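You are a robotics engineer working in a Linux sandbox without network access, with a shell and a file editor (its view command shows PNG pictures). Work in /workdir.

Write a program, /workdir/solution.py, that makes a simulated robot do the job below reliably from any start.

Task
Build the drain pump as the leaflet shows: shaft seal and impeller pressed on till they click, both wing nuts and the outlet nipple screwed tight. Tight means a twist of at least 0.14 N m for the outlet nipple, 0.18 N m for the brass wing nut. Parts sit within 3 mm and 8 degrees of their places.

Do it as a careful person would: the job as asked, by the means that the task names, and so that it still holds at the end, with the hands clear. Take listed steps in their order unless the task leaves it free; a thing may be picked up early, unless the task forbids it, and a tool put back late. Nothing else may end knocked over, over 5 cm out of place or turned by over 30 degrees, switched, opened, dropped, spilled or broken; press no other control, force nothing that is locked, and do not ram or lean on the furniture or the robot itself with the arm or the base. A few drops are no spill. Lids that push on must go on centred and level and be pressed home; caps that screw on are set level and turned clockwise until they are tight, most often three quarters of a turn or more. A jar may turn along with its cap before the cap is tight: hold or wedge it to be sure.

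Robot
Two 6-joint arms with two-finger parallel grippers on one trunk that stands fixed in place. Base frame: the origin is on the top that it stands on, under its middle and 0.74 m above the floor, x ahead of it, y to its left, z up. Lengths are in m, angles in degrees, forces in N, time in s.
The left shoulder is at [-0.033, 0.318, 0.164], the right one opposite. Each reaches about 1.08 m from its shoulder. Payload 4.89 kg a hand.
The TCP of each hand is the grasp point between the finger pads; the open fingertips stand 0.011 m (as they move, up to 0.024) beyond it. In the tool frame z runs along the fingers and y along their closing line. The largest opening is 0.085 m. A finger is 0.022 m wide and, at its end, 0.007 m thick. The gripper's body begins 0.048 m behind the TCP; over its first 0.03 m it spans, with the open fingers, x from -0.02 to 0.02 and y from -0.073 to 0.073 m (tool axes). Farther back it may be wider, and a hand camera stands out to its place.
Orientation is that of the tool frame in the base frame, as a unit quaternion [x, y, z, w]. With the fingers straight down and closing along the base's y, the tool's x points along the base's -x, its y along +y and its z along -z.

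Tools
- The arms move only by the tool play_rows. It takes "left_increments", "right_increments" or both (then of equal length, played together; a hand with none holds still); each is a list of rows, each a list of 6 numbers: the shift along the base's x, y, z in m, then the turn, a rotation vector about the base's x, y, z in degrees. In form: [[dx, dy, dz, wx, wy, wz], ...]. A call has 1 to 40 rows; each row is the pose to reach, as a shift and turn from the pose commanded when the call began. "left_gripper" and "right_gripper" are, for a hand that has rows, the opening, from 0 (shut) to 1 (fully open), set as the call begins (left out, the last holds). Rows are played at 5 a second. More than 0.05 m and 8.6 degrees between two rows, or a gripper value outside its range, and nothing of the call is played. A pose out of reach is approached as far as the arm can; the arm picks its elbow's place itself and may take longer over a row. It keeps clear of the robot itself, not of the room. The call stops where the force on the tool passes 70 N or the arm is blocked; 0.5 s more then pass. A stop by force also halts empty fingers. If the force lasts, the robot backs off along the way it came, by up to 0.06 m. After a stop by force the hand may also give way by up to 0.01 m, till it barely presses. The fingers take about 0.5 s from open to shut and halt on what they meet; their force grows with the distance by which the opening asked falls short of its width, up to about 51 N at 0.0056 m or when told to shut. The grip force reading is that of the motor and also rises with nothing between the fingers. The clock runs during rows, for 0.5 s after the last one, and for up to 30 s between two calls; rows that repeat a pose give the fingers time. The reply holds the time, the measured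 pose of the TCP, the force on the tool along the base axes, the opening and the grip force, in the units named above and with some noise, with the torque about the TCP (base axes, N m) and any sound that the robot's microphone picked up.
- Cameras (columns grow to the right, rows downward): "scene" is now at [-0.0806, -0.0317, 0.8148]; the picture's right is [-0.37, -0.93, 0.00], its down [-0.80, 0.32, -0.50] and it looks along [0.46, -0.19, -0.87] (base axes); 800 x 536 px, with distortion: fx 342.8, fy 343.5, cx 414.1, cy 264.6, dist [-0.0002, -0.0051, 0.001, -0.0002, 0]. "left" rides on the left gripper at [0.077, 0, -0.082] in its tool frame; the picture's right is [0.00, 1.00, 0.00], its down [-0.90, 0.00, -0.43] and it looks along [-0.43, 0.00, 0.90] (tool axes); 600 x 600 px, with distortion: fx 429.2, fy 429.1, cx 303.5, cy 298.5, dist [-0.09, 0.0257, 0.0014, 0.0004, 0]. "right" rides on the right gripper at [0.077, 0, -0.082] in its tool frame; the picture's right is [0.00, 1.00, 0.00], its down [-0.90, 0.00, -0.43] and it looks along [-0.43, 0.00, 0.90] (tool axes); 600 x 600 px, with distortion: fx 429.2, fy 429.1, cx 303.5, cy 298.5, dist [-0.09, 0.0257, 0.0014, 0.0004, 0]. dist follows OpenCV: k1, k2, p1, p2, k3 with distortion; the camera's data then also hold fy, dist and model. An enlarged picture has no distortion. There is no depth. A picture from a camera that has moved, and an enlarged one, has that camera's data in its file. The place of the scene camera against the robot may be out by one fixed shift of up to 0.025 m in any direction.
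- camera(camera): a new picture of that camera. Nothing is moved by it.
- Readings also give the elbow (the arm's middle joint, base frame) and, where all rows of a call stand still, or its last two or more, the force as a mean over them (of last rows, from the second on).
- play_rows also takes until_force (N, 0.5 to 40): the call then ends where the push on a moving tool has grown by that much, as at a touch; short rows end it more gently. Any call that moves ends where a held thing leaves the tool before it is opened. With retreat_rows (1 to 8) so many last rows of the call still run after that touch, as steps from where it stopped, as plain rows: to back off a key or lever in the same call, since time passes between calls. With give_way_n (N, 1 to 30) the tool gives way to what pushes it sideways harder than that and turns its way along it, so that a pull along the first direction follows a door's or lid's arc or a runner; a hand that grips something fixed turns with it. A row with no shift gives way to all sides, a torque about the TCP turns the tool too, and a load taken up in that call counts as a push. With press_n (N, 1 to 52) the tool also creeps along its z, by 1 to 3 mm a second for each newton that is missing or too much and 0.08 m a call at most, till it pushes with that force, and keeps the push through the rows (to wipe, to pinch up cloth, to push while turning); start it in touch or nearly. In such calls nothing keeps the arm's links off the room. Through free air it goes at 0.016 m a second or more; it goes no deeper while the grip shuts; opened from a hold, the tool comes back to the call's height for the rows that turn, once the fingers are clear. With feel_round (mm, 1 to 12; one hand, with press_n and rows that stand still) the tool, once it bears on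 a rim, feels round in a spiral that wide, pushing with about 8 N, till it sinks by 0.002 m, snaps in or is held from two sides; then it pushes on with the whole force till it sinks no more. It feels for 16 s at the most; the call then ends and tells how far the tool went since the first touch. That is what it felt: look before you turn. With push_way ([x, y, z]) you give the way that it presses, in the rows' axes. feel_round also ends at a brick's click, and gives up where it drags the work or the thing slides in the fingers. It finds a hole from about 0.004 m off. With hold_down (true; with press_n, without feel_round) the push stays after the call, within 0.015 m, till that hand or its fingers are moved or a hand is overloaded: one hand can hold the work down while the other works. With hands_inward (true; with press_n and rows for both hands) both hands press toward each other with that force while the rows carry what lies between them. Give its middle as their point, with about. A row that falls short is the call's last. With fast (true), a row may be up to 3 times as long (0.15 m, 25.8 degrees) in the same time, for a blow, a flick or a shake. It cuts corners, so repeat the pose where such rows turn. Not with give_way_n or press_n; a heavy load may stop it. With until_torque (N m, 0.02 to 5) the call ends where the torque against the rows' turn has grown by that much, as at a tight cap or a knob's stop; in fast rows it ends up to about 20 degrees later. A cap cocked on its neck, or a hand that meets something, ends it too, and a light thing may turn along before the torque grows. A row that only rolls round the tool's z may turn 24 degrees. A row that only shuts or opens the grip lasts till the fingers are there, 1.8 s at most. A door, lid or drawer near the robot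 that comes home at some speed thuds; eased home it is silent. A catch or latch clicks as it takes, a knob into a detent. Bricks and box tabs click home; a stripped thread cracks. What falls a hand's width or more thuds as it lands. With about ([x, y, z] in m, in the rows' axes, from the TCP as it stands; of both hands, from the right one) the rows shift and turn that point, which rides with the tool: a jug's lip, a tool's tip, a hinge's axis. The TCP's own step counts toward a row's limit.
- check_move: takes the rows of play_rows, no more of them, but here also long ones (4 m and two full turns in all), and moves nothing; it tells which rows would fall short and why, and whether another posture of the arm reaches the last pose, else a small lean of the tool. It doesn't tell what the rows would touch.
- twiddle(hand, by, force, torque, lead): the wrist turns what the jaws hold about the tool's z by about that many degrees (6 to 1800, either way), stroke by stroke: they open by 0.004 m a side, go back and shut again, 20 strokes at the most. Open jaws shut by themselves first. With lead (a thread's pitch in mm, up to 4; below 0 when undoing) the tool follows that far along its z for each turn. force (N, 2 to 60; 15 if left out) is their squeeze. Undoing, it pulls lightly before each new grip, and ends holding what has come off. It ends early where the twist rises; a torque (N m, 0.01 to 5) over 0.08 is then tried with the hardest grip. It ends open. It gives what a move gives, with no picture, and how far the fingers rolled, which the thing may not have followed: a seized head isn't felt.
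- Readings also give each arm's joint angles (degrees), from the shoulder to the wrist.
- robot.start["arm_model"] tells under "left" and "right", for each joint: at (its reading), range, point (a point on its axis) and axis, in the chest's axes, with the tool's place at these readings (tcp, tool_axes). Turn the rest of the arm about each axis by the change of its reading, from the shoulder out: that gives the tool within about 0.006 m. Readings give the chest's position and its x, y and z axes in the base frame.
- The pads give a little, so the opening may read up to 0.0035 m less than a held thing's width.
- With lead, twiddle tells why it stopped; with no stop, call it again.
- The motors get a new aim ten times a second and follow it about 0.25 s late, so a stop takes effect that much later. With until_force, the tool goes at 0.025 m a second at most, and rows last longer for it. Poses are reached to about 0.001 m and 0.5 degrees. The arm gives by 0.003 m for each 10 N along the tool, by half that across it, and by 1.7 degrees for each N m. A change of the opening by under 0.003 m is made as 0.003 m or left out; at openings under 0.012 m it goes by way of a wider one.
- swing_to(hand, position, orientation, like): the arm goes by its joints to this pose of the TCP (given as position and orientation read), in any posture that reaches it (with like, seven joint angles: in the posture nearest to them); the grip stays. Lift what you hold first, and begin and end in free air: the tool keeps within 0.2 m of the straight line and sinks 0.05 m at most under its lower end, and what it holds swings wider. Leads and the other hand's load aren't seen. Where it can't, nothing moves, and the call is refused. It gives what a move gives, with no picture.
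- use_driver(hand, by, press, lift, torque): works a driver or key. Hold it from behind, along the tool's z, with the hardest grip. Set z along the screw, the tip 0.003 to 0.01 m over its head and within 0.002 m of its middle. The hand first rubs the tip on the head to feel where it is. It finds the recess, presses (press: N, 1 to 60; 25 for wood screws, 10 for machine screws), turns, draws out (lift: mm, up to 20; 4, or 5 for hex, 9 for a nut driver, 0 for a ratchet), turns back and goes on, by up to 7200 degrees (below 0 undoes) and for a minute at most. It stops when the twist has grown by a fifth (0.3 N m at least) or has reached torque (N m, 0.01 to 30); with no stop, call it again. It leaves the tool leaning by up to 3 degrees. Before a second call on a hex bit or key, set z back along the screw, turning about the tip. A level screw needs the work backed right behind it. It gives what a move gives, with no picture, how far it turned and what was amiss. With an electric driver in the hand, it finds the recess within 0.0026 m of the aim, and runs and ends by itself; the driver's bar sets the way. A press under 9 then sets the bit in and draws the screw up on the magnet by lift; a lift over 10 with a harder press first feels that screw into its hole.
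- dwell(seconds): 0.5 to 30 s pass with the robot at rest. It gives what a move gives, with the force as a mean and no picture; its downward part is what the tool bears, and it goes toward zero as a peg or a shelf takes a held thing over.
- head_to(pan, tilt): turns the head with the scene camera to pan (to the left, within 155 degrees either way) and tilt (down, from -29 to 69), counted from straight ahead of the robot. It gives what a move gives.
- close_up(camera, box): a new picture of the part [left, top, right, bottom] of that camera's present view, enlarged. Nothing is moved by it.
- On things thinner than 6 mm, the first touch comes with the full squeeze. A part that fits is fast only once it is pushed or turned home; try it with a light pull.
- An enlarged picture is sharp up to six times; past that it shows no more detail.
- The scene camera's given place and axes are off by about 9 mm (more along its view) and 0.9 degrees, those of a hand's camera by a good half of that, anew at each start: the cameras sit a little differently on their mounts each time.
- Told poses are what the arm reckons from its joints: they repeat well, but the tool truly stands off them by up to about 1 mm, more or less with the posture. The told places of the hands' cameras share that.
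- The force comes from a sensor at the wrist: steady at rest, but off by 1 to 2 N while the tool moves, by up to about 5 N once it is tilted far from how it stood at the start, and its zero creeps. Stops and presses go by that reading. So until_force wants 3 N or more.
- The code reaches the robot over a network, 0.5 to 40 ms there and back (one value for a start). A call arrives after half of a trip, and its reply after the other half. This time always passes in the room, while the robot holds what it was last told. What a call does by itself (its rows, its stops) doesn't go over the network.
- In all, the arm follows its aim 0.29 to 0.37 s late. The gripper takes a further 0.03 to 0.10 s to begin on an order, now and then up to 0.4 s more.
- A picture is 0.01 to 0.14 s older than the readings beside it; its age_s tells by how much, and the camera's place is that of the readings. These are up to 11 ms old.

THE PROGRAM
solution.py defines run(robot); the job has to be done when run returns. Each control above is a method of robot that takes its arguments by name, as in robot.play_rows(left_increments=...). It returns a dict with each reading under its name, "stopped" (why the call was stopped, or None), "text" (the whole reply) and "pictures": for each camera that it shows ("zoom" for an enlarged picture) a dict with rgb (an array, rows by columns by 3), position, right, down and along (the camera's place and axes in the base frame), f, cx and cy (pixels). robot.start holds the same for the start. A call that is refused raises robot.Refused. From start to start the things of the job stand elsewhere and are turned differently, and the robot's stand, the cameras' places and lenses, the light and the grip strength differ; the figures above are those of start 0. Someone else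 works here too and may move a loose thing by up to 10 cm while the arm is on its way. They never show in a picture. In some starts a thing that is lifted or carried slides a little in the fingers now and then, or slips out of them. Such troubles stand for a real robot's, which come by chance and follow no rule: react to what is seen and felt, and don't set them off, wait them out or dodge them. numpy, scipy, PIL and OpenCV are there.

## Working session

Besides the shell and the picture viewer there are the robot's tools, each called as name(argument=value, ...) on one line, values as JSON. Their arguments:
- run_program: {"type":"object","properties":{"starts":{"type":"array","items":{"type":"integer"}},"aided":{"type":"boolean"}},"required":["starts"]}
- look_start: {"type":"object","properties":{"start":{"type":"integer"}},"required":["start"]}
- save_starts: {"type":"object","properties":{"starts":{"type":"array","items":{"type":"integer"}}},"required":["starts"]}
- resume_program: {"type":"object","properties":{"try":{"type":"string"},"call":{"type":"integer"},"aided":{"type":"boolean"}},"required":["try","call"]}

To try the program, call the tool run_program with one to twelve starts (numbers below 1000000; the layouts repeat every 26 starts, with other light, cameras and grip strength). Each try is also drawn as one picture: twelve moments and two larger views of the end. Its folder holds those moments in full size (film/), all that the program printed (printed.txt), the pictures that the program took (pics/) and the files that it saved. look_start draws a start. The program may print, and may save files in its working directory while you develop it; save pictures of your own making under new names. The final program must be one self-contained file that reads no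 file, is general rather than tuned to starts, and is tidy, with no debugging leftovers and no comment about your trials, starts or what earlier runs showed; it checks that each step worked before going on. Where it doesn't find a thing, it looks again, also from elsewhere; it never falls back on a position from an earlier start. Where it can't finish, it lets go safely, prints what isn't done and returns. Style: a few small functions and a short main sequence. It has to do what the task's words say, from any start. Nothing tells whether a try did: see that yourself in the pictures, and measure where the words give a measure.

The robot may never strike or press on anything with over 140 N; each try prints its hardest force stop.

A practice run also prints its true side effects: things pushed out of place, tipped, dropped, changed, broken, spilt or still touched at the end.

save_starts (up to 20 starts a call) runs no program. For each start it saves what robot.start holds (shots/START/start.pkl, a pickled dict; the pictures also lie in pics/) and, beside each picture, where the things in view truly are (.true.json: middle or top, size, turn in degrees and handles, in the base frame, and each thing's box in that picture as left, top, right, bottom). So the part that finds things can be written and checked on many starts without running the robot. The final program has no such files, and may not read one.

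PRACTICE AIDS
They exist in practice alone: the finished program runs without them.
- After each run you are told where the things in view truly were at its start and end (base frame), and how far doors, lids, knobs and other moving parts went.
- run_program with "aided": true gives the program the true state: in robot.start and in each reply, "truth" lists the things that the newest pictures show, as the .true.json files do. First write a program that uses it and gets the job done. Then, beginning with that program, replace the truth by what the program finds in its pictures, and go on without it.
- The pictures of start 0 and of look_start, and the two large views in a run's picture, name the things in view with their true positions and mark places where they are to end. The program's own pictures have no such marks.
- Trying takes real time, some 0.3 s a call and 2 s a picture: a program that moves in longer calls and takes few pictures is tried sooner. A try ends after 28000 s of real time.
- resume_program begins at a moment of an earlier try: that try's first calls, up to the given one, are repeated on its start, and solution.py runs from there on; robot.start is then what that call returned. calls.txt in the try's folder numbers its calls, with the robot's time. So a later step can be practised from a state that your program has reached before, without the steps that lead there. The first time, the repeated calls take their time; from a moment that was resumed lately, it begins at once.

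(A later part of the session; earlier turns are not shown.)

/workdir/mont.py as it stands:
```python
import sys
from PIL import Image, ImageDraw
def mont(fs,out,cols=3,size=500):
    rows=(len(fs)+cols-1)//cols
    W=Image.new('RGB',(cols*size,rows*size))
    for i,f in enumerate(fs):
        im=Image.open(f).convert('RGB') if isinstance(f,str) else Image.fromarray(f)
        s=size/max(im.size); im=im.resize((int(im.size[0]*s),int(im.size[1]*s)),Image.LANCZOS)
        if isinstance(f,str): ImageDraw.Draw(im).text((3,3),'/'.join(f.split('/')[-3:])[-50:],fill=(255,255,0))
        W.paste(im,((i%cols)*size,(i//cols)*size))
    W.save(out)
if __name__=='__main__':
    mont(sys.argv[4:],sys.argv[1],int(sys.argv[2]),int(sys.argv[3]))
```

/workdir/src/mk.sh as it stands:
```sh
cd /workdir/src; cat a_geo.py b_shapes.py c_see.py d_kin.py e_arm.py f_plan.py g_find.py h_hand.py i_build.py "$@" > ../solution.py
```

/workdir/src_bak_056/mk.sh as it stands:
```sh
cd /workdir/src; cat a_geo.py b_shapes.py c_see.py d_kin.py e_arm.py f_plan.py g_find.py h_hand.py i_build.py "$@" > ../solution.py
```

View /workdir/runs/056_start106/film.png

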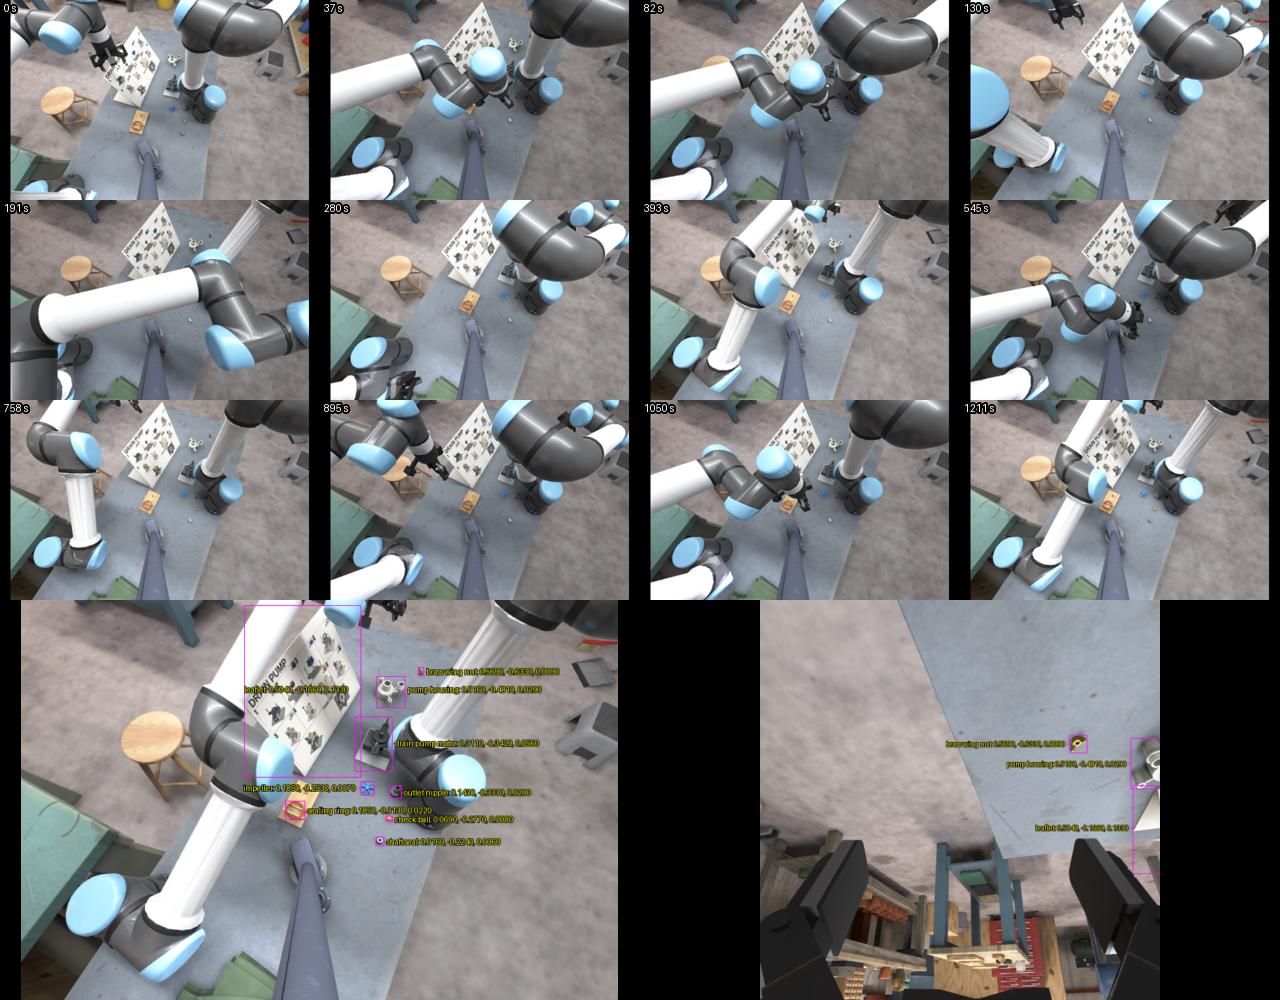

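```bash
cd /workdir && sed -n '/^def attempt/,$p' src/i_build.py; cat src/c_see.py
```

```text
def attempt(bench, step, *details):
    """Does a step, trying again where it goes wrong."""
    for tries in range(12):
        try:
            if tries:
                recover(bench)
            return step(bench, *details)
        except Trouble as trouble:
            print(f'Setback: {trouble}.')
            last = trouble
    raise last


STEPS = (('raise the hands', raise_hands),
         ('find the parts', find_parts),
         ('stand the motor ready', stand_motor),
         ('put the seal on', lay_on_shaft, 'seal', SEAL_SEAT),
         ('press the seal home', press_home, SEAL_SEAT, 12),
         ('put the impeller on', lay_on_shaft, 'impeller', IMPELLER_SEAT),
         ('press the impeller home', press_home, IMPELLER_SEAT, 13),
         ('lay the ring round the boss', lay_ring),
         ('put the housing on', lay_housing),
         ('start the first wing nut', start_thread, 'nut', NUT_SEATS[0]),
         ('run the first wing nut down', run_down, NUT_SEATS[0], 1870),
         ('start the second wing nut', start_thread, 'nut', NUT_SEATS[1]),
         ('run the second wing nut down', run_down, NUT_SEATS[1], 1870),
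         ('tighten the wing nuts', tighten_nuts),
         ('put the ball in', lay_ball),
         ('start the nipple', start_thread, 'nipple', NIPPLE_SEAT),
         ('run the nipple down', run_down, NIPPLE_SEAT, 800),
         ('tighten the nipple', tighten_nipple))


def run(robot):
    bench, steps = Bench(robot), list(STEPS)
    try:
        while steps:
            attempt(bench, *steps[0][1:])
            steps.pop(0)
        print('The pump is built.')
    except (Trouble, robot.Refused) as trouble:
        print(f'Gave up: {trouble}. Not done: {"; ".join(step[0] for step in steps)}.')
    withdraw(bench)


# ---------------------------------------------------------------- measuring in pictures

def fingertips(width):
    """How far the fingertips stand beyond the TCP at this opening."""
    return min(np.sqrt(0.0571 ** 2 - (width / 2 - 0.005) ** 2) - 0.032, 0.024)


def shaded(balls, points, eye):
    """Which points have one of the balls between them and the eye."""
    rays, centres = points - eye, balls[:, :3] - eye
    lengths, onto = dot(rays, rays)[:, None], rays @ centres.T
    part = np.clip(onto / lengths, 0.1, 1)
    return (dot(centres, centres) - 2 * part * onto + part ** 2 * lengths < balls[:, 3] ** 2).any(1)


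class View:
    """An undistorted picture; mount is the small error of its camera's told place (a row)."""

    def __init__(self, picture, mount, balls=np.zeros((0, 4)), tool=None, width=0.0):
        self.rgb, self.f = picture['rgb'], picture['f']
        self.centre = np.array([picture['cx'], picture['cy']])
        axes = np.transpose([picture['right'], picture['down'], picture['along']])
        self.told = frame(picture['position'], Rotation.from_matrix(axes).as_rotvec(degrees=True))
        self.mount, self.balls, self.tool, self.width, self.screens = mount, balls, tool, width, []
        self.fields = {}
        self.tones = np.sqrt(cv2.GaussianBlur(self.rgb.astype(np.float32), (0, 0), 1.0) + 4)

    @property
    def camera(self):
        return self.told @ frame(self.mount[:3], self.mount[3:])

    def project(self, points):
        local = carry(inv(self.camera), points)
        return self.f * local[..., :2] / np.maximum(local[..., 2:], MM) + self.centre

    def shows(self, points):
        """Which points lie in the picture and not behind the robot or one of the screening things."""
        pixels, eye = self.project(points), self.camera[:3, 3]
        inside = ((pixels > 4) & (pixels < np.array(self.rgb.shape[1::-1]) - 5)).all(1)
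        inside &= ~shaded(self.balls, points, eye)
        for thing in self.screens:
            inside &= ~hidden(thing.shape.solids, carry(inv(thing.pose), points), carry(inv(thing.pose), eye))
        if self.tool is None:
            return inside
        gap, tip = self.width / 2 / MM - 1, fingertips(self.width) / MM + 2
        fingers = [block(-x, x, *sorted((s * gap, s * (gap + thick))), -80, tip - back)
                   for x, thick, back in ((13, 11, 0), (15, 22, 22), (21, 45, 40)) for s in SIDES]
        to_tool = inv(self.tool)
        return inside & ~hidden(np.array(fingers) * MM, carry(to_tool, points), (to_tool @ self.camera)[:3, 3])

    def colours(self, points):
        return cv2.remap(self.tones, self.project(points).astype(np.float32), None, cv2.INTER_LINEAR,
                         borderMode=cv2.BORDER_REPLICATE)

    def directions(self, blur):
        if blur not in self.fields:
            self.fields[blur] = directions(self.tones, blur)
        return self.fields[blur]

    def outline(self, thing):
        """A thing's visible edge points: in its own frame, as pixels, and their normals in the picture."""
        points, tangents = thing.shape.outline((inv(thing.pose) @ self.camera)[:3, 3])
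        shown = self.shows(carry(thing.pose, points))
        points, tangents = points[shown], tangents[shown]
        pixels = self.project(carry(thing.pose, points))
        along = self.project(carry(thing.pose, points + 0.1 * MM * tangents)) - pixels
        return points, pixels, along[:, ::-1] * (1, -1) / (norm(along, axis=1, keepdims=True) + 1e-9)

    def edges_near(self, pixels, normals, reach):
        """For each pixel, how far along its normal the likeliest edge lies, and how strong that is."""
        steps = np.linspace(-reach, reach, 41)
        step, profile = steps[1] - steps[0], 0
        for aside in (-2, 0, 2):
            at = (pixels + aside * normals[:, ::-1] * (1, -1))[:, None] + steps[:, None] * normals[:, None]
            profile += cv2.remap(self.tones, at.astype(np.float32), None, cv2.INTER_CUBIC,
                                 borderMode=cv2.BORDER_REPLICATE) / 3
        slope = norm(gaussian_filter1d(profile, max(0.7, 0.7 / step), axis=1, order=1, mode='nearest'), axis=2) / step
        peaks = (slope[:, 1:-1] >= slope[:, :-2]) & (slope[:, 1:-1] > slope[:, 2:])
        best = (peaks * np.sqrt(slope[:, 1:-1]) * np.exp(-(steps[1:-1] / reach) ** 2)).argmax(1)
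        rows = np.arange(len(best))
        a, b, c = (slope[rows, best + k] for k in range(3))
        between = np.clip(0.5 * (a - c) / np.minimum(a - 2 * b + c, -1e-9), -1, 1)
        return steps[best + 1] + step * between, b * peaks[rows, best]


def edge_equations(view, thing, reach):
    """How far (m) the picture's edges lie from the model's, and how that changes with its pose and the mount."""
    points, pixels, normals = view.outline(thing)
    if len(points) < 8:
        return np.zeros(0), np.zeros((0, 12)), np.zeros(0), 1.0
    camera, world = view.camera, carry(thing.pose, points)
    local = carry(inv(camera), world)
    pixel = local[:, 2].mean() / view.f
    offsets, strength = view.edges_near(pixels, normals, max(reach / pixel, 2.5))
    across = np.c_[normals, -dot(normals, local[:, :2]) / local[:, 2]] * (local[:, 2].mean() / local[:, 2:])
    in_base = across @ camera[:3, :3].T
    slopes = np.c_[in_base, np.radians(np.cross(world - thing.pose[:3, 3], in_base)),
                   -across, -np.radians(np.cross(local, across))]
    return offsets * pixel, slopes, np.clip(strength / 0.4, 0, 1) * (strength > 0.08), pixel


FIXED, STANDING, GRIPPED = (0,) * 6, (0.02, 0.02, 0, 0, 0, 20), (0.0015, 0.0007, 0.003, 2, 5, 4)
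RAISED, LEANING = (0.02, 0.02, 0.02, 0, 0, 20), (0.02, 0.02, 0.02, 20, 20, 20)
FINE = (2, 1.5, 1, 0.7, 0.5, 0.4)


def fit(views, thing, reaches, freedom=STANDING, mount_freedom=FIXED, axes=np.eye(3)):
    """Moves a thing (and the views' mount) till its edges match the pictures; gives the share that do.

    freedom is how far it is likely to be off, in shifts and turns along the axes."""
    spread = block_diag(axes * freedom[:3], axes * freedom[3:], np.diag(mount_freedom))
    moved = np.zeros(12)
    for reach in np.array(reaches) * MM:
        equations = [edge_equations(view, thing, reach) for view in views]
        gaps, slopes, weights = (np.concatenate(part) for part in list(zip(*equations))[:3])
        if len(gaps) == 0:
            return 0.0
        scale = max(reach / 3, 0.8 * max(e[3] for e in equations))
        slopes, step = slopes @ spread, np.zeros(12)
        for _ in range(10):
            trust = (weights / (1 + ((gaps - slopes @ step) / scale) ** 2)) ** 2 / (3 * scale) ** 2
            step = np.linalg.solve(slopes.T * trust @ slopes + np.eye(12), slopes.T * trust @ gaps - moved)
        moved += step
        thing.pose = displaced(thing.pose, (spread @ step)[:6])
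        views[0].mount += (spread @ step)[6:]
        hits = weights * (abs(gaps - slopes @ step) < 1.5 * scale)
    by_view = np.split(hits, np.cumsum([len(e[0]) for e in equations]))
    return np.prod([part.mean() ** (len(part) / len(hits)) for part in by_view if len(part)])


def directions(tones, blur):
    """The edge direction at each pixel as a doubled angle, of length up to 1."""
    tones = cv2.GaussianBlur(tones, (0, 0), blur)
    slope = cv2.Sobel(tones, cv2.CV_32F, 1, 0) + 1j * cv2.Sobel(tones, cv2.CV_32F, 0, 1)
    return (slope ** 2).sum(2) / ((abs(slope) ** 2).sum(2) + 4 / blur ** 2)


def slide(view, thing, reach, turns=(0,), grain=1.0):
    """Shifts a thing over the table, by up to reach, and turns it to where its outline fits the picture best.

    grain is the blur (mm) at which they are compared."""
    pixel = norm(thing.middle - view.camera[:3, 3]) / view.f
    blur = max(round(grain * MM / pixel), 1.5)
    field, start, best, step = view.directions(blur), thing.pose, 0.0, 1.25 * blur * pixel
    grid = np.arange(-int(reach / step), int(reach / step) + 1) * step
    shifts = np.array(list(itertools.product(grid, grid, [0])))
    moves = view.project(thing.middle + shifts) - view.project(thing.middle)
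    for turn in turns:
        trial = thing.at(start @ spin(turn))
        _, pixels, normals = view.outline(trial)
        if len(pixels) < 12:
            continue
        at = np.clip(pixels[::2] + moves[:, None] + 0.5, 0, np.array(field.shape[::-1]) - 1).astype(int)
        scores = (field[at[..., 1], at[..., 0]] @ (normals[::2] @ (1, -1j)) ** 2).real / at.shape[1]
        if scores.max() > best:
            best, thing.pose = scores.max(), frame(shifts[scores.argmax()]) @ trial.pose
    return best


def circle_map(view, kind, ground):
    """How well the circles round a kind's axis match the picture, for each place on a grid of the table."""
    score = 0
    for radius, height in kind.circles:
        field = directions(view.colours(ground + UP * (height * MM + kind.floor)), 0.9)
        span = np.arange(-int(radius / kind.grain) - 1, int(radius / kind.grain) + 2)
        offset = span + 1j * span[:, None]
        weight = np.maximum(1 - abs(abs(offset) - radius / kind.grain), 0)
        kernel = weight / weight.sum() * np.exp(2j * np.angle(offset))
        score += cv2.filter2D(field.real, -1, kernel.real) + cv2.filter2D(field.imag, -1, kernel.imag)
    return score / len(kind.circles)


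def print_map(view, light, pose, ground):
    """How well the leaflet's print matches the picture, for each place on a grid in the axes of a pose."""
    match = power = 0
    for row, pattern in enumerate(PRINT - PRINT.mean()):
        pixels = view.project(carry(pose, ground + np.array(on_panel(7, 15 * row + 7)) * MM))
        seen = cv2.remap(light, pixels.astype(np.float32), None, cv2.INTER_LINEAR)
        match += cv2.filter2D(seen, -1, pattern[None])
        power += cv2.filter2D(seen ** 2, -1, 1 + 0 * pattern[None])
    return match / np.sqrt(PRINT.size * PRINT.var() * (power + 0.3 * PRINT.size))


def leaflet_in(view, guess=None):
    """The leaflet where its print matches a picture best, anywhere or near a guess; None if it doesn't."""
    start, reach, turns = (guess.pose, 6, range(-8, 9, 2)) if guess else (frame(), 45, range(0, 360, 5))
    grain = 0.015 * view.f / norm(start[:3, 3] + 0.13 * UP - view.camera[:3, 3])
    light = view.tones.min(2)
    light = np.clip(cv2.GaussianBlur(light, (0, 0), 0.3 * grain) - cv2.GaussianBlur(light, (0, 0), 2 * grain), -2, 2)
    ground = np.dstack(np.meshgrid(np.arange(-reach - 14, reach + 15), np.arange(-reach, reach + 1), [0])) * 0.015
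    scores = np.array([print_map(view, light, start @ spin(turn), ground)[:, 14:-14] for turn in turns])
    turn, *place = np.unravel_index(scores.argmax(), scores.shape)
    pose = start @ spin(turns[turn]) @ frame(ground[:, 14:][tuple(place)])
    leaflet = Thing(KINDS['leaflet'], pose, score=scores.max())
    found = leaflet.score > 0.22 and fit([view], leaflet, (10, 8, 6, 4, 4), (0.02, 0.02, 0, 0, 0, 5)) > 0.3
    return leaflet if found else None


def of_tint(kind, tones):
    tints, (low, high) = -2 * np.diff(np.log(tones)), np.reshape(kind.tint, (2, 2)).T
    return ((low < tints) & (tints < high)).all(-1)


def tinted(view, thing):
    """Whether the picture has the thing's colour at its place."""
    radius, height = thing.kind.skin
    spots = np.array([rim(8, 0)[:, :3] * part * radius / 8 + height * UP for part in (0.8, 1, 1.2)]) * MM
    share = of_tint(thing.kind, view.colours(carry(thing.pose, spots))).mean()
    return share > (0.7 if thing.kind.tint is GREY else 0.25)


def match(view, thing, reaches, freedom=STANDING):
    """Fits a thing to a picture, and scores it by how many of its edges are in view and agree."""
    share = fit([view], thing, reaches, freedom)
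    shown = view.shows(carry(thing.pose, thing.shape.edges[:, :3])).mean()
    thing.score = np.sqrt(share * slide(view, thing, 0, grain=0) * min(shown / 0.8, 1))
    return thing.score


def matches(view, thing, reach, turns=None):
    """Fits a thing that stands within reach, at any turn if none are given; tells whether it is there."""
    kind = thing.kind
    if turns is None:
        turns = np.arange(0, kind.period or 1, min(np.degrees(4 * kind.grain * MM / thing.shape.radius), 10))
    slide(view, thing, reach, turns, kind.grain)
    return match(view, thing, np.array([2, 1.4, 1, 1]) * kind.grain) > kind.needs and tinted(view, thing)


def sightings(view, kind, area, plausible):
    """The things of a kind that a picture shows standing at plausible places in an area of the table (two corners)."""
    ground = np.dstack(np.meshgrid(*(np.arange(low, high, kind.grain * MM) for low, high in np.transpose(area)), [0]))
    scores = circle_map(view, kind, ground)
    peaks = (scores == cv2.dilate(scores, np.ones((9, 9)))) & (scores > 0.3)
    things = [Thing(kind, frame(place + UP * kind.floor)) for place in ground[peaks][np.argsort(-scores[peaks])[:150]]]
    things = itertools.compress(things, view.shows(np.reshape([thing.middle for thing in things], (-1, 3))))
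    likely = (thing for thing in things if tinted(view, thing) and plausible(thing))
    things = itertools.islice(likely, 2 + 2 * kind.count)
    found = [thing for thing in things if matches(view, thing, 2 * kind.grain * MM)]
    return sorted(found, key=lambda thing: -thing.score)


def lumps(view, kind):
    """The lines of sight along which edges of a kind's colour run in all directions, as round a small thing."""
    size = 0.6 * kind.shape.radius * view.f / view.camera[2, 3]
    field = view.directions(1.5) * cv2.dilate(of_tint(kind, view.tones).astype(np.uint8), np.ones((5, 5)))
    strength, across, slanted = (cv2.GaussianBlur(part, (0, 0), size) for part in (abs(field), field.real, field.imag))
    scores = strength - np.hypot(across, slanted)
    peaks = np.argwhere((scores == cv2.dilate(scores, np.ones((int(2 * size),) * 2))) & (scores > 0.15))[:, ::-1]
    return np.c_[(peaks - view.centre) / view.f, np.ones(len(peaks))] @ view.camera[:3, :3].T


def tumbled(view, kind, point):
    """The thing of a kind that fits a picture best near a point, whether standing, leaning or lying."""
    tilts = (25, 60, 90, 110, 127) if kind.name in TIPPED_GRIPS else (25,)
    rests = [frame()] + [spin(turn) @ frame(turn=(tilt, 0, 0)) for tilt in tilts for turn in range(0, 360, 15)]
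    trials = [Thing(kind, frame(point) @ rest @ rise(-kind.shape.height / 2)) for rest in rests]
    trials.sort(key=lambda trial: -slide(view, trial, 0.004 + 0.5 * kind.shape.radius, range(0, kind.period or 1, 20)))
    return max(trials[:8], key=lambda trial: match(view, trial, (3, 2) + FINE, LEANING))
```

```bash
cd /workdir && cat > src/z.py <<'E'
STEPS=STEPS[:3]
_lose=lose
def lose(bench,thing):
    if thing.name=='motor': raise RuntimeError('stop')
    _lose(bench,thing)
E
sh src/mk.sh x_dbg.py y.py z.py; python -c "import ast;ast.parse(open('solution.py').read())"; P=runs/056_start106/pics; python mont.py /tmp/m.png 4 400 $P/0{16,19,22,25,30,34,37,39,45,49,52,55}_zoom.png
```

```text
(no output)
```

run_program(starts=[106])

```text
start 106: the program ran to its end; ended at 113 s after 47 calls; force stops 0; side effects: none; picture: runs/057_start106/film.png
truly, at the start (base frame, m): drain pump motor middle [0.311, -0.342, 0.056], turned -43.0 degrees; sealing ring middle [0.185, -0.013, 0.022], turned -44.0 degrees; pump housing middle [0.516, -0.481, 0.029], turned -7.0 degrees; check ball middle [0.069, -0.277, 0.008], turned 179.0 degrees; shaft seal middle [0.016, -0.224, 0.006], turned -21.0 degrees; impeller middle [0.185, -0.253, 0.007], turned 117.0 degrees; brass wing nut middle [0.569, -0.633, 0.009], turned 1.0 degrees; outlet nipple middle [0.143, -0.333, 0.02], turned -69.0 degrees; leaflet middle [0.504, -0.166, 0.133], turned -47.0 degrees; small parts board middle [0.207, -0.034, 0.01], turned -44.0 degrees
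truly, at the end (base frame, m): drain pump motor middle [0.311, -0.342, 0.056], turned -43.0 degrees; sealing ring middle [0.185, -0.013, 0.022], turned -44.0 degrees; pump housing middle [0.516, -0.481, 0.029], turned -7.0 degrees; check ball middle [0.069, -0.277, 0.008], turned 179.0 degrees; shaft seal middle [0.016, -0.224, 0.006], turned -21.0 degrees; impeller middle [0.185, -0.253, 0.007], turned 117.0 degrees; brass wing nut middle [0.569, -0.633, 0.009], turned 1.0 degrees; brass wing nut middle [0.324, -0.48, 0.009], turned 155.0 degrees; outlet nipple middle [0.143, -0.333, 0.02], turned -69.0 degrees; small parts board middle [0.207, -0.034, 0.01], turned -44.0 degrees
```

```bash
cd /workdir && cut -c1-220 runs/057_start106/log.txt; cat src/f_plan.py
```

```text
STEP 0 raise the hands call 0 t=0 cpu=0
  r:wake    #1 t=2 (309.2 -780.7 390.4 | -179.9 lean 0.3) w=85.3 g=0 F=[ 0.1  0.1 -0.2] T=[-0.03  0.01  0.01]  
  l:wake    #2 t=4 (385.3 -49.3 389.8 | 180.0 lean 0.0) w=85.3 g=0 F=[ 0.2  1.2 -0.9] T=[-0.18  0.03 -0.01]  
  r:attempt #3 t=4 (309.2 -780.7 390.4 | -179.9 lean 0.3) w=85.3 g=0 F=[ 0.   0.  -0.2] T=[-0.01  0.    0.  ]  
STEP 1 find the parts call 3 t=4 cpu=0
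   seen motor (315.1 -347.6 0.0 | -44.1 lean 0.0) doubt 0.050 score 0.73
   seen motor (308.8 -342.1 0.0 | -43.4 lean 0.0) doubt 0.012 score 0.66
   seen motor (314.5 -344.5 0.0 | -43.6 lean 0.0) doubt 0.025 score 0.61
   seen motor (306.6 -344.9 0.0 | -42.7 lean 0.0) doubt 0.012 score 0.65
   inv leaflet (512.7 -173.3 0.0 | -48.7 lean 0.0) doubt 0.012 score 0.67
   inv board (235.9 -61.3 0.0 | -44.4 lean 0.0) doubt 0.012 score 0.78
   inv ring (184.1 -10.4 19.0 | -0.0 lean 0.0) doubt 0.012 score 0.85
   inv motor (308.8 -342.1 0.0 | -43.4 lean 0.0) doubt 0.012 score 0.66
   inv housing (521.2 -461.7 0.0 | -7.1 lean 0.0) doubt 0.012 score 0.81
   inv impeller (185.4 -254.7 0.0 | -2.7 lean 0.0) doubt 0.012 score 0.75
   inv nipple (142.2 -336.3 0.0 | 0.0 lean 0.0) doubt 0.012 score 0.72
   inv ball (66.6 -278.5 0.0 | 0.0 lean 0.0) doubt 0.012 score 0.94
   inv seal (11.7 -223.7 0.0 | 0.0 lean 0.0) doubt 0.012 score 0.74
   inv nut (319.6 -481.8 0.0 | 155.7 lean 0.0) doubt 0.012 score 0.83
  r:attempt #47 t=113 (-100.2 -537.5 267.7 | -90.0 lean 14.9) w=85.3 g=0 F=[ 0.1 -0.6  0.2] T=[ 0.07 -0.02 -0.01]  
STEP 2 stand the motor ready call 47 t=113 cpu=37
Traceback (most recent call last):
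  File "solution.py", line 2222, in run
    try: _run(robot)
         ~~~~^^^^^^^
  File "solution.py", line 2089, in run
    attempt(bench, *steps[0][1:])
    ~~~~~~~^^^^^^^^^^^^^^^^^^^^^^
  File "solution.py", line 2217, in attempt
    _attempt(bench,w,*d)
    ~~~~~~~~^^^^^^^^^^^^
  File "solution.py", line 2058, in attempt
    return step(bench, *details)
  File "solution.py", line 2214, in w
    try: return step(bench,*d)
                ~~~~^^^^^^^^^^
  File "solution.py", line 1781, in stand_motor
    bench.pump = make_handy(bench, 'motor')
                 ~~~~~~~~~~^^^^^^^^^^^^^^^^
  File "solution.py", line 1686, in make_handy
    relocate(bench, things[0])
    ~~~~~~~~^^^^^^^^^^^^^^^^^^
  File "solution.py", line 1659, in relocate
    plan = mover(bench, thing, tilts)
  File "solution.py", line 1649, in mover
    end, good = landing(bench, arm, thing, inv(plan.poses[-1]) @ thing.pose, plan.grip.opening * MM)
                ~~~~~~~^^^^^^^^^^^^^^^^^^^^^^^^^^^^^^^^^^^^^^^^^^^^^^^^^^^^^^^^^^^^^^^^^^^^^^^^^^^^^
  File "solution.py", line 1619, in landing
    for plan in itertools.islice(landings(bench, arm, thing, hold, opening), 12):
                ~~~~~~~~~~~~~~~~^^^^^^^^^^^^^^^^^^^^^^^^^^^^^^^^^^^^^^^^^^^^^^^^
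  File "solution.py", line 1595, in landings
    plan = choose(bench.supposing(thing), arm, options, 0, opening, thing.at(hold).balls)
  File "solution.py", line 1036, in choose
    places, plans = places or waiting_places(bench, other), []
                              ~~~~~~~~~~~~~~^^^^^^^^^^^^^^
  File "solution.py", line 1000, in waiting_places
    now, (low, high), others = arm.joints[0], turn_range(bench, arm), bench.other(arm).balls
                                              ~~~~~~~~~~^^^^^^^^^^^^
  File "solution.py", line 990, in turn_range
    return turns[blocked & (turns < now)].max() + 2, turns[blocked & (turns > now)].min() - 2
                                                     ~~~~~~~~~~~~~~~~~~~~~~~~~~~~~~~~~~^^
ValueError: zero-size array to reduction operation minimum which has no identity


# ---------------------------------------------------------------- keeping clear of everything

TRANSIT, SHOULDER_MARGIN, ROOMY, TIGHT = 0.2, 0.028, 0.03, 0.015
DRAWN_IN, MISS_COST = (0.33, 0.42), 6
CHANCE = np.random.default_rng(0)
HEAD_DOUBT, HAND_DOUBT, CLOSE_DOUBT = 0.05, 0.012, 0.002
GROUND = np.array(list(itertools.product(np.arange(-0.4, 0.9, 0.03), np.arange(-0.9, 0.9, 0.03), [0])))


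class Bench:
    """The two arms, the margin that they keep to the robot's own parts, and what is known of the things."""

    def __init__(self, robot):
        self.robot, self.builder, self.helper = robot, Arm(robot, 'right'), Arm(robot, 'left')
        self.things, self.pump, self.screws, self.ground, self.hint = [], None, {}, None, None
        self.loose = {name: kind.count for name, kind in KINDS.items()}
        self.glances, self.margin, self.mistaken, self.lost = np.zeros(len(GROUND)), ROOMY, [], set()

    def other(self, arm):
        return self.helper if arm is self.builder else self.builder

    def named(self, name):
        return [thing for thing in self.things if thing.name == name]

    def in_front(self, points):
        """Which points lie on the stretch of table that the leaflet faces, where the work is laid out."""
        across, ahead = carry(inv(self.named('leaflet')[0].pose), points).T[:2]
        return (abs(across - 0.05) < 0.58) & (abs(ahead + 0.24) < 0.36) & ((abs(across) > 0.2) | (ahead < -0.11))

    def look(self, arm, point=None, radius=None):
        balls = np.vstack([MAST, arm.balls[:FIRST_WRIST], self.other(arm).balls])
        return View(arm.zoom(point, radius), arm.mount, balls, arm.pose, arm.width)

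    def look_at(self, arm, thing, margin):
        view = self.look(arm, thing.middle, thing.shape.radius + margin)
        view.screens = [other for other in self.things if other is not thing]
        return view

    def supposing(self, thing, *moved):
        """The bench as it would be with a thing taken away, or moved."""
        future = copy.copy(self)
        future.things = [other for other in self.things if other is not thing] + list(moved)
        future.loose = {**self.loose, thing.name: len(future.named(thing.name))}
        return future


def offsets(thing, points):
    """How far points lie beside, above and under each of a thing's solids."""
    x, y, half_x, half_y, r, bottom, top = thing.shape.solids.T
    u, v, w = np.moveaxis(carry(inv(thing.pose), points), -1, 0)[..., None]
    return np.hypot(np.maximum(abs(u - x) - half_x, 0), np.maximum(abs(v - y) - half_y, 0)) - r, w - top, bottom - w


def thing_gaps(thing, balls):
    """The gap between each ball and a thing; only balls as small as a fingertip get under its overhangs."""
    beside, above, under = offsets(thing, balls[..., :3])
    under *= balls[..., 3:] < 0.015
    return np.hypot((beside - thing.doubt).clip(0), np.maximum(above + 2 * MM, under).clip(0)).min(-1) - balls[..., 3]


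def surface(things, points):
    """The height of what lies under each point, or just over it: the table or a top of one of the things."""
    tops = [0 * points[..., 2]]
    for beside, above, _ in (offsets(thing, points) for thing in things):
        tops.append(np.where((beside <= 0) & (above > -4 * MM), points[..., 2:] - above, 0).max(-1))
    return np.max(tops, 0)


def ball_gaps(balls, others):
    """The gap between each ball and the nearest of the others."""
    gaps = cdist(balls.reshape(-1, 4)[:, :3], others[:, :3]) - others[:, 3]
    return gaps.min(1).reshape(balls.shape[:-1]) - balls[..., 3]


def leeway(bench, balls, spare=()):
    """The room that each ball of an arm has beyond its margin to the mast, its own arm, the table and the things.

    The pads and the load may touch the things in spare."""
    index, heights = np.arange(balls.shape[1]), balls[..., 2] - balls[..., 3]
    gaps = ball_gaps(balls, MAST) - np.where(index < FIRST_CAMERA, bench.margin - 0.012, 0.008)
    outer, inner = balls[:, FIRST_WRIST:, None], balls[:, None, :FIRST_ELBOW]
    own = norm(outer[..., :3] - inner[..., :3], axis=3) - outer[..., 3] - inner[..., 3] - bench.margin
    gaps[:, FIRST_WRIST:] = np.minimum(gaps[:, FIRST_WRIST:], own.min(2))
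    low = (index >= FIRST_SHOULDER) & ((index < FIRST_PAD) | (index < FIRST_LOAD) & (heights < -MM))
    gaps[low] = np.minimum(gaps, heights)[low]
    margins = np.select([index < FIRST_UPPER, index < FIRST_PAD, index < FIRST_LOAD],
                        [SHOULDER_MARGIN, 0.005, MM], 0.005)
    for thing in bench.things:
        part = slice(FIRST_SHOULDER, FIRST_PAD if thing in spare else None)
        margin = np.maximum(margins[part], 0.016 * (thing.name == 'leaflet'))
        gaps[:, part] = np.minimum(gaps[:, part], thing_gaps(thing, balls[:, part]) - margin)
    return gaps


def between(start, goal):
    return np.linspace(start, goal, int((abs(goal - start) / (1.5, 1.5, 1.5, 3, 3, 5)).max()) + 2)


def shortest(nodes, free):
    """The shortest way from the first row of joint angles to the second, over others, along free legs; or None."""
    costs, checked = cdist(*[nodes * (1, 1, 1, 0.5, 0.5, 0.5)] * 2, 'chebyshev') + 5, set()
    for _ in range(300):
        lengths, before = dijkstra(costs, indices=1, return_predecessors=True)
        if np.isinf(lengths[0]):
            break
        legs = [(0, before[0])]
        while legs[-1][1] != 1:
            legs.append((legs[-1][1], before[legs[-1][1]]))
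        for i, j in sorted(set(legs) - checked):
            if not free(between(nodes[i], nodes[j])).all():
                costs[i, j] = costs[j, i] = np.inf
                break
            checked.add((i, j))
        else:
            return np.vstack([between(nodes[i], nodes[j]) for i, j in legs])
    return None


def clearance(bench, arm, joints, width):
    """For rows of joint angles: the leeway of each ball, also to the other arm, and the wrist's to the arm's foot."""
    balls = body(arm.hand, joints, width, arm.load)
    gaps = np.minimum(leeway(bench, balls), ball_gaps(balls, bench.other(arm).balls) - ROOMY)
    side, _, link, _, wrist, _ = links(arm.hand, joints)
    ahead = HANDED[arm.hand] * dot(wrist + WRIST * link - SHOULDER[arm.hand], np.cross(side, UP))
    return np.c_[gaps, ahead - 0.125]


def route(bench, arm, start, goal, width):
    """Clear rows of joint angles from a start to a goal, at transit height or above (with a load, little above)."""
    def room(joints, ceiling):
        heights = links(arm.hand, joints)[-1][:, 2, 3]
        return np.c_[clearance(bench, arm, joints, width), heights - TRANSIT + 0.01, ceiling - heights]

    ends = links(arm.hand, [start, goal])[-1]
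    raised = joints_for(arm.hand, [rise(up) @ end for end in ends for up in (0.07, 0.15, 0.23)])
    on_the_way = links(arm.hand, np.linspace(start, goal, 5)[1:-1])[-1]
    sideways = joints_for(arm.hand, [frame(shift) @ tool for tool in on_the_way
                                     for shift in rim(4, 0)[::2, :3] * 0.015])
    places = (0.27, 0.3), (0.3, 0.42), (0.38, 0.25), (0.45, 0.42), (0.55, 0.3), (0.65, 0.42), (0.28, 0.21), (0.5, 0.21)
    upright_ones = [posture(turn, roll, *place) for turn in (start[0], goal[0]) for roll in (start[5], goal[5])
                    for place in places]
    tiers = [(0, 0.02, 0.29), (12, 0.015, 0.29), (0, 0.02, 9), (12, 0.015, 9), (12, 0.005, 9), (30, 0, 9)]
    for count, spare, ceiling in tiers[0 if arm.held else 2:]:
        at_ends = room([start, goal], ceiling).min(0)
        least = np.minimum(at_ends - 4 * MM, spare).clip(np.minimum(at_ends, 0)) - MM
        scattered = np.repeat([start, goal], count, 0) + CHANCE.normal(0, (12, 15, 15, 20, 15, 25), (2 * count, 6))
        nodes = np.vstack([start, goal, raised, upright_ones, sideways[:2 * count], np.clip(scattered, *LIMITS.T)])
        path = shortest(nodes[(room(nodes, ceiling) > least).all(1)], lambda joints: room(joints, ceiling) > least)
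        if path is not None:
            return path
    arm.missed.append(ends[1])
    raise Trouble(f'the {arm.hand} arm has no free way')


def kept_low(bench, arm, path):
    """A loaded arm's path, let down along the fingers as far as there is room, also over things not yet found."""
    tools, depths, free = links(arm.hand, path)[-1], np.zeros(len(path)), np.ones(len(path), bool)
    unfound = [KINDS[name].shape.height for name, count in bench.loose.items() if len(bench.named(name)) < count]
    lowest = np.min(tools[:, 2, :3] @ arm.load[:, :3].T, 1) + tools[:, 2, 3]
    least = np.minimum(clearance(bench, arm, path, arm.width) - 4 * MM, 0.01)
    for level in np.arange(0.018 + max([0.007, *unfound]), lowest.max(), 0.012)[::-1]:
        deeper = np.maximum(lowest - level, 0) / -tools[:, 2, 2]
        joints = joints_for(arm.hand, tools @ [rise(depth) for depth in deeper])
        free &= (clearance(bench, arm, joints, arm.width) > least).all(1)
        depths[free] = deeper[free]
    index = np.arange(len(path))
    depths = (depths + 0.014 * np.maximum(abs(index - index[:, None]) - 1, 0)).min(1)
    joints = joints_for(arm.hand, tools @ [rise(depth) for depth in depths])
    return np.where(np.isnan(joints), path, joints)


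def backed(pose, height=TRANSIT):
    """A tool pose drawn back along the fingers till it is at least so high."""
    return pose @ rise(max(height - pose[2, 3], 0) / pose[2, 2])


def go_straight(arm, goal, width=None):
    if (width or not alike(arm.pose, goal, 2 * MM, 1)) and arm.line(goal, 0.025, width=width):
        raise Trouble(f'the {arm.hand} hand met something')


def travel(bench, arm, goal, width=None):
    """Takes the tool to a pose: back along the fingers, across, and in along the fingers."""
    step = difference(arm.pose, goal)
    if norm(step[:2]) < 0.02 and norm(step[3:]) < 20 and not abs(joints_for(arm.hand, goal)[0, 5] - arm.joints[5]) > 30:
        go_straight(arm, goal, width)
        return arm.expect(goal)
    start, end = joints_for(arm.hand, [backed(arm.pose), backed(goal)])
    if not arm.held or np.isnan(start).any():
        go_straight(arm, backed(arm.pose))
        start = arm.joints
    path = route(bench, arm, start, end, width or arm.width)
    path = kept_low(bench, arm, path) if arm.held else path
    first, last = links(arm.hand, path[[0, -1]])[-1]
    if arm.held:
        go_straight(arm, first)
    way_in = joints_for(arm.hand, [displaced(last, part * difference(last, goal)) for part in np.linspace(0, 1, 21)])
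    arm.follow(np.vstack([path, way_in]), width)
    arm.expect(goal)


def turn_range(bench, arm):
    """How far an arm may turn on its foot. Its shoulder, which sweeps low, keeps off the tall things; the builder's
    stands still till the motor is located, and the helper turns outward only where it stays over the work's table."""
    now = arm.joints[0]
    if arm is bench.builder and bench.loose['motor'] > sum(thing.doubt < HEAD_DOUBT for thing in bench.named('motor')):
        return now - 2, now + 2
    turns = now + np.arange(-330, 331, 2)
    balls = body(arm.hand, posture(0, 0, *DRAWN_IN) + np.outer(turns, np.eye(6)[0]))
    blocked = abs(turns) > LIMITS[0, 1]
    if arm is bench.helper:
        blocked |= (abs(turns - 20) > 110) | (turns < arm.outmost) & ~bench.in_front(balls[:, FIRST_UPPER - 1, :3])
    for thing in bench.named('motor') + bench.named('leaflet'):
        gaps = thing_gaps(thing, balls[:, FIRST_SHOULDER:FIRST_UPPER]).min(1)
        blocked |= gaps < min(SHOULDER_MARGIN, gaps[len(turns) // 2])
    return turns[blocked & (turns < now)].max() + 2, turns[blocked & (turns > now)].min() - 2


def sweep(arm, joints):
    """The balls of an arm on its direct way to some joint angles."""
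    return body(arm.hand, np.linspace(arm.joints, joints, 12))


def waiting_places(bench, arm):
    """Joint angles at which an arm may wait, with their costs: as it stands, or drawn in and turned aside."""
    now, (low, high), others = arm.joints[0], turn_range(bench, arm), bench.other(arm).balls
    turns = np.unique(np.clip(np.r_[now, -150:151:15], low, high))
    joints = np.array([posture(turn, 0, *DRAWN_IN) for turn in turns])
    balls = body(arm.hand, joints, arm.width, arm.load)
    clear = leeway(bench, balls)[:, FIRST_UPPER + 2:].min(1) > 0
    clear &= ball_gaps(balls, others).min(1) > ROOMY
    cut_off = [ball_gaps(sweep(arm, place), others).min() < TIGHT for place in joints]
    missed = sum(alike(pose, links(arm.hand, joints)[-1], 0.05, 20) for pose in arm.missed)
    costs = 0.3 + abs(turns - now) / 300 + 0.8 * np.array(cut_off) + 3 * missed
    places = [(0.0, arm.joints), *zip(costs[clear], joints[clear])]
    return [(cost + max(arm.outmost - place[0], 0) / 40, place) for cost, place in places]


class Plan(NamedTuple):
    cost: float
    arm: Arm
    poses: np.ndarray
    wait: np.ndarray
    grip: tuple = None


def choose(bench, arm, options, costs=0, width=OPEN, load=NOTHING, spare=()):
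    """The cheapest option (a row of tool poses) that an arm can take, with the other arm's waiting place; or None."""
    options, other = np.array(options), bench.other(arm)
    joints = joints_for(arm.hand, options).reshape(len(options), -1, 6)
    costs = costs + (abs(joints[:, 0] - arm.joints) / (200, 200, 200, 400, 400, 400)).max(1) + 0 * joints.sum((1, 2))
    costs += MISS_COST * sum(alike(pose, options[:, -1], 0.1, 20) for pose in arm.missed)
    low, high = turn_range(bench, arm)
    costs[((joints[..., 0] < low) | (joints[..., 0] > high)).any(1)] = np.nan
    order, places = np.argsort(costs)[:np.isfinite(costs).sum()], None
    for batch in (order[k:k + 36] for k in range(0, len(order), 36)):
        balls = body(arm.hand, joints[batch].reshape(-1, 6), width, load)
        room = leeway(bench, balls, spare).reshape(len(batch), -1).min(1)
        if room.max() < 0:
            continue
        batch, balls, room = batch[room >= 0], balls.reshape(len(batch), -1, 4)[room >= 0], room[room >= 0]
        places, plans = places or waiting_places(bench, other), []
        for cost, wait in places:
            there = body(other.hand, wait, other.width, other.load)[0]
            inner, outer = (ball_gaps(balls, part).min(1) - bench.margin for part in np.split(there, [FIRST_UPPER + 4]))
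            tight = (np.interp(np.minimum(room, inner), (0, 0.015, 0.06), (1.2, 0.3, 0))
                     + 8 * np.maximum(0.15 - outer, 0))
            totals = np.where(np.minimum(inner, outer) > 0, costs[batch] + cost + tight, np.inf)
            index = batch[totals.argmin()]
            in_the_way = ball_gaps(sweep(arm, joints[index, 0]), there).min() < TIGHT
            plans.append(Plan(totals.min() + 0.8 * in_the_way, arm, options[index], wait))
        best = min(plans, key=lambda plan: plan.cost)
        if np.isfinite(best.cost):
            return best
    return None


def wait_at(bench, arm, joints):
    if abs(joints - arm.joints).max() > 1:
        travel(bench, arm, links(arm.hand, joints)[-1][0])


def make_way(bench, plan):
    """Sends the other arm to the plan's waiting place; if it cannot get by, the plan's own arm steps aside first."""
    arm, other = plan.arm, bench.other(plan.arm)
    try:
        wait_at(bench, other, plan.wait)
    except Trouble:
        passing = sweep(other, plan.wait).reshape(-1, 4)
        _, aside = min(waiting_places(bench, arm),
                       key=lambda place: place[0] - 100 * min(ball_gaps(body(arm.hand, place[1]), passing).min(), 0.06))
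        wait_at(bench, arm, aside)
        wait_at(bench, other, plan.wait)


def wake(arm):
    """Lifts a hand over everything, and unfolds an arm that stands bent over backward."""
    if arm.lift(0.39 - arm.pose[2, 3]):
        raise Trouble(f'the {arm.hand} hand could not rise')
    if not abs(joints_for(arm.hand, arm.pose)[0] - arm.joints).max() < 5:
        joints = posture(arm.joints[0], arm.joints[5], 0.25, 0.42)
        pose = links(arm.hand, joints)[-1][0]
        arm.reply = arm.robot.swing_to(hand=arm.hand, position=pose[:3, 3].tolist(),
                                       orientation=Rotation.from_matrix(pose[:3, :3]).as_quat().tolist(),
                                       like=np.insert(joints, 2, 0).tolist())
```

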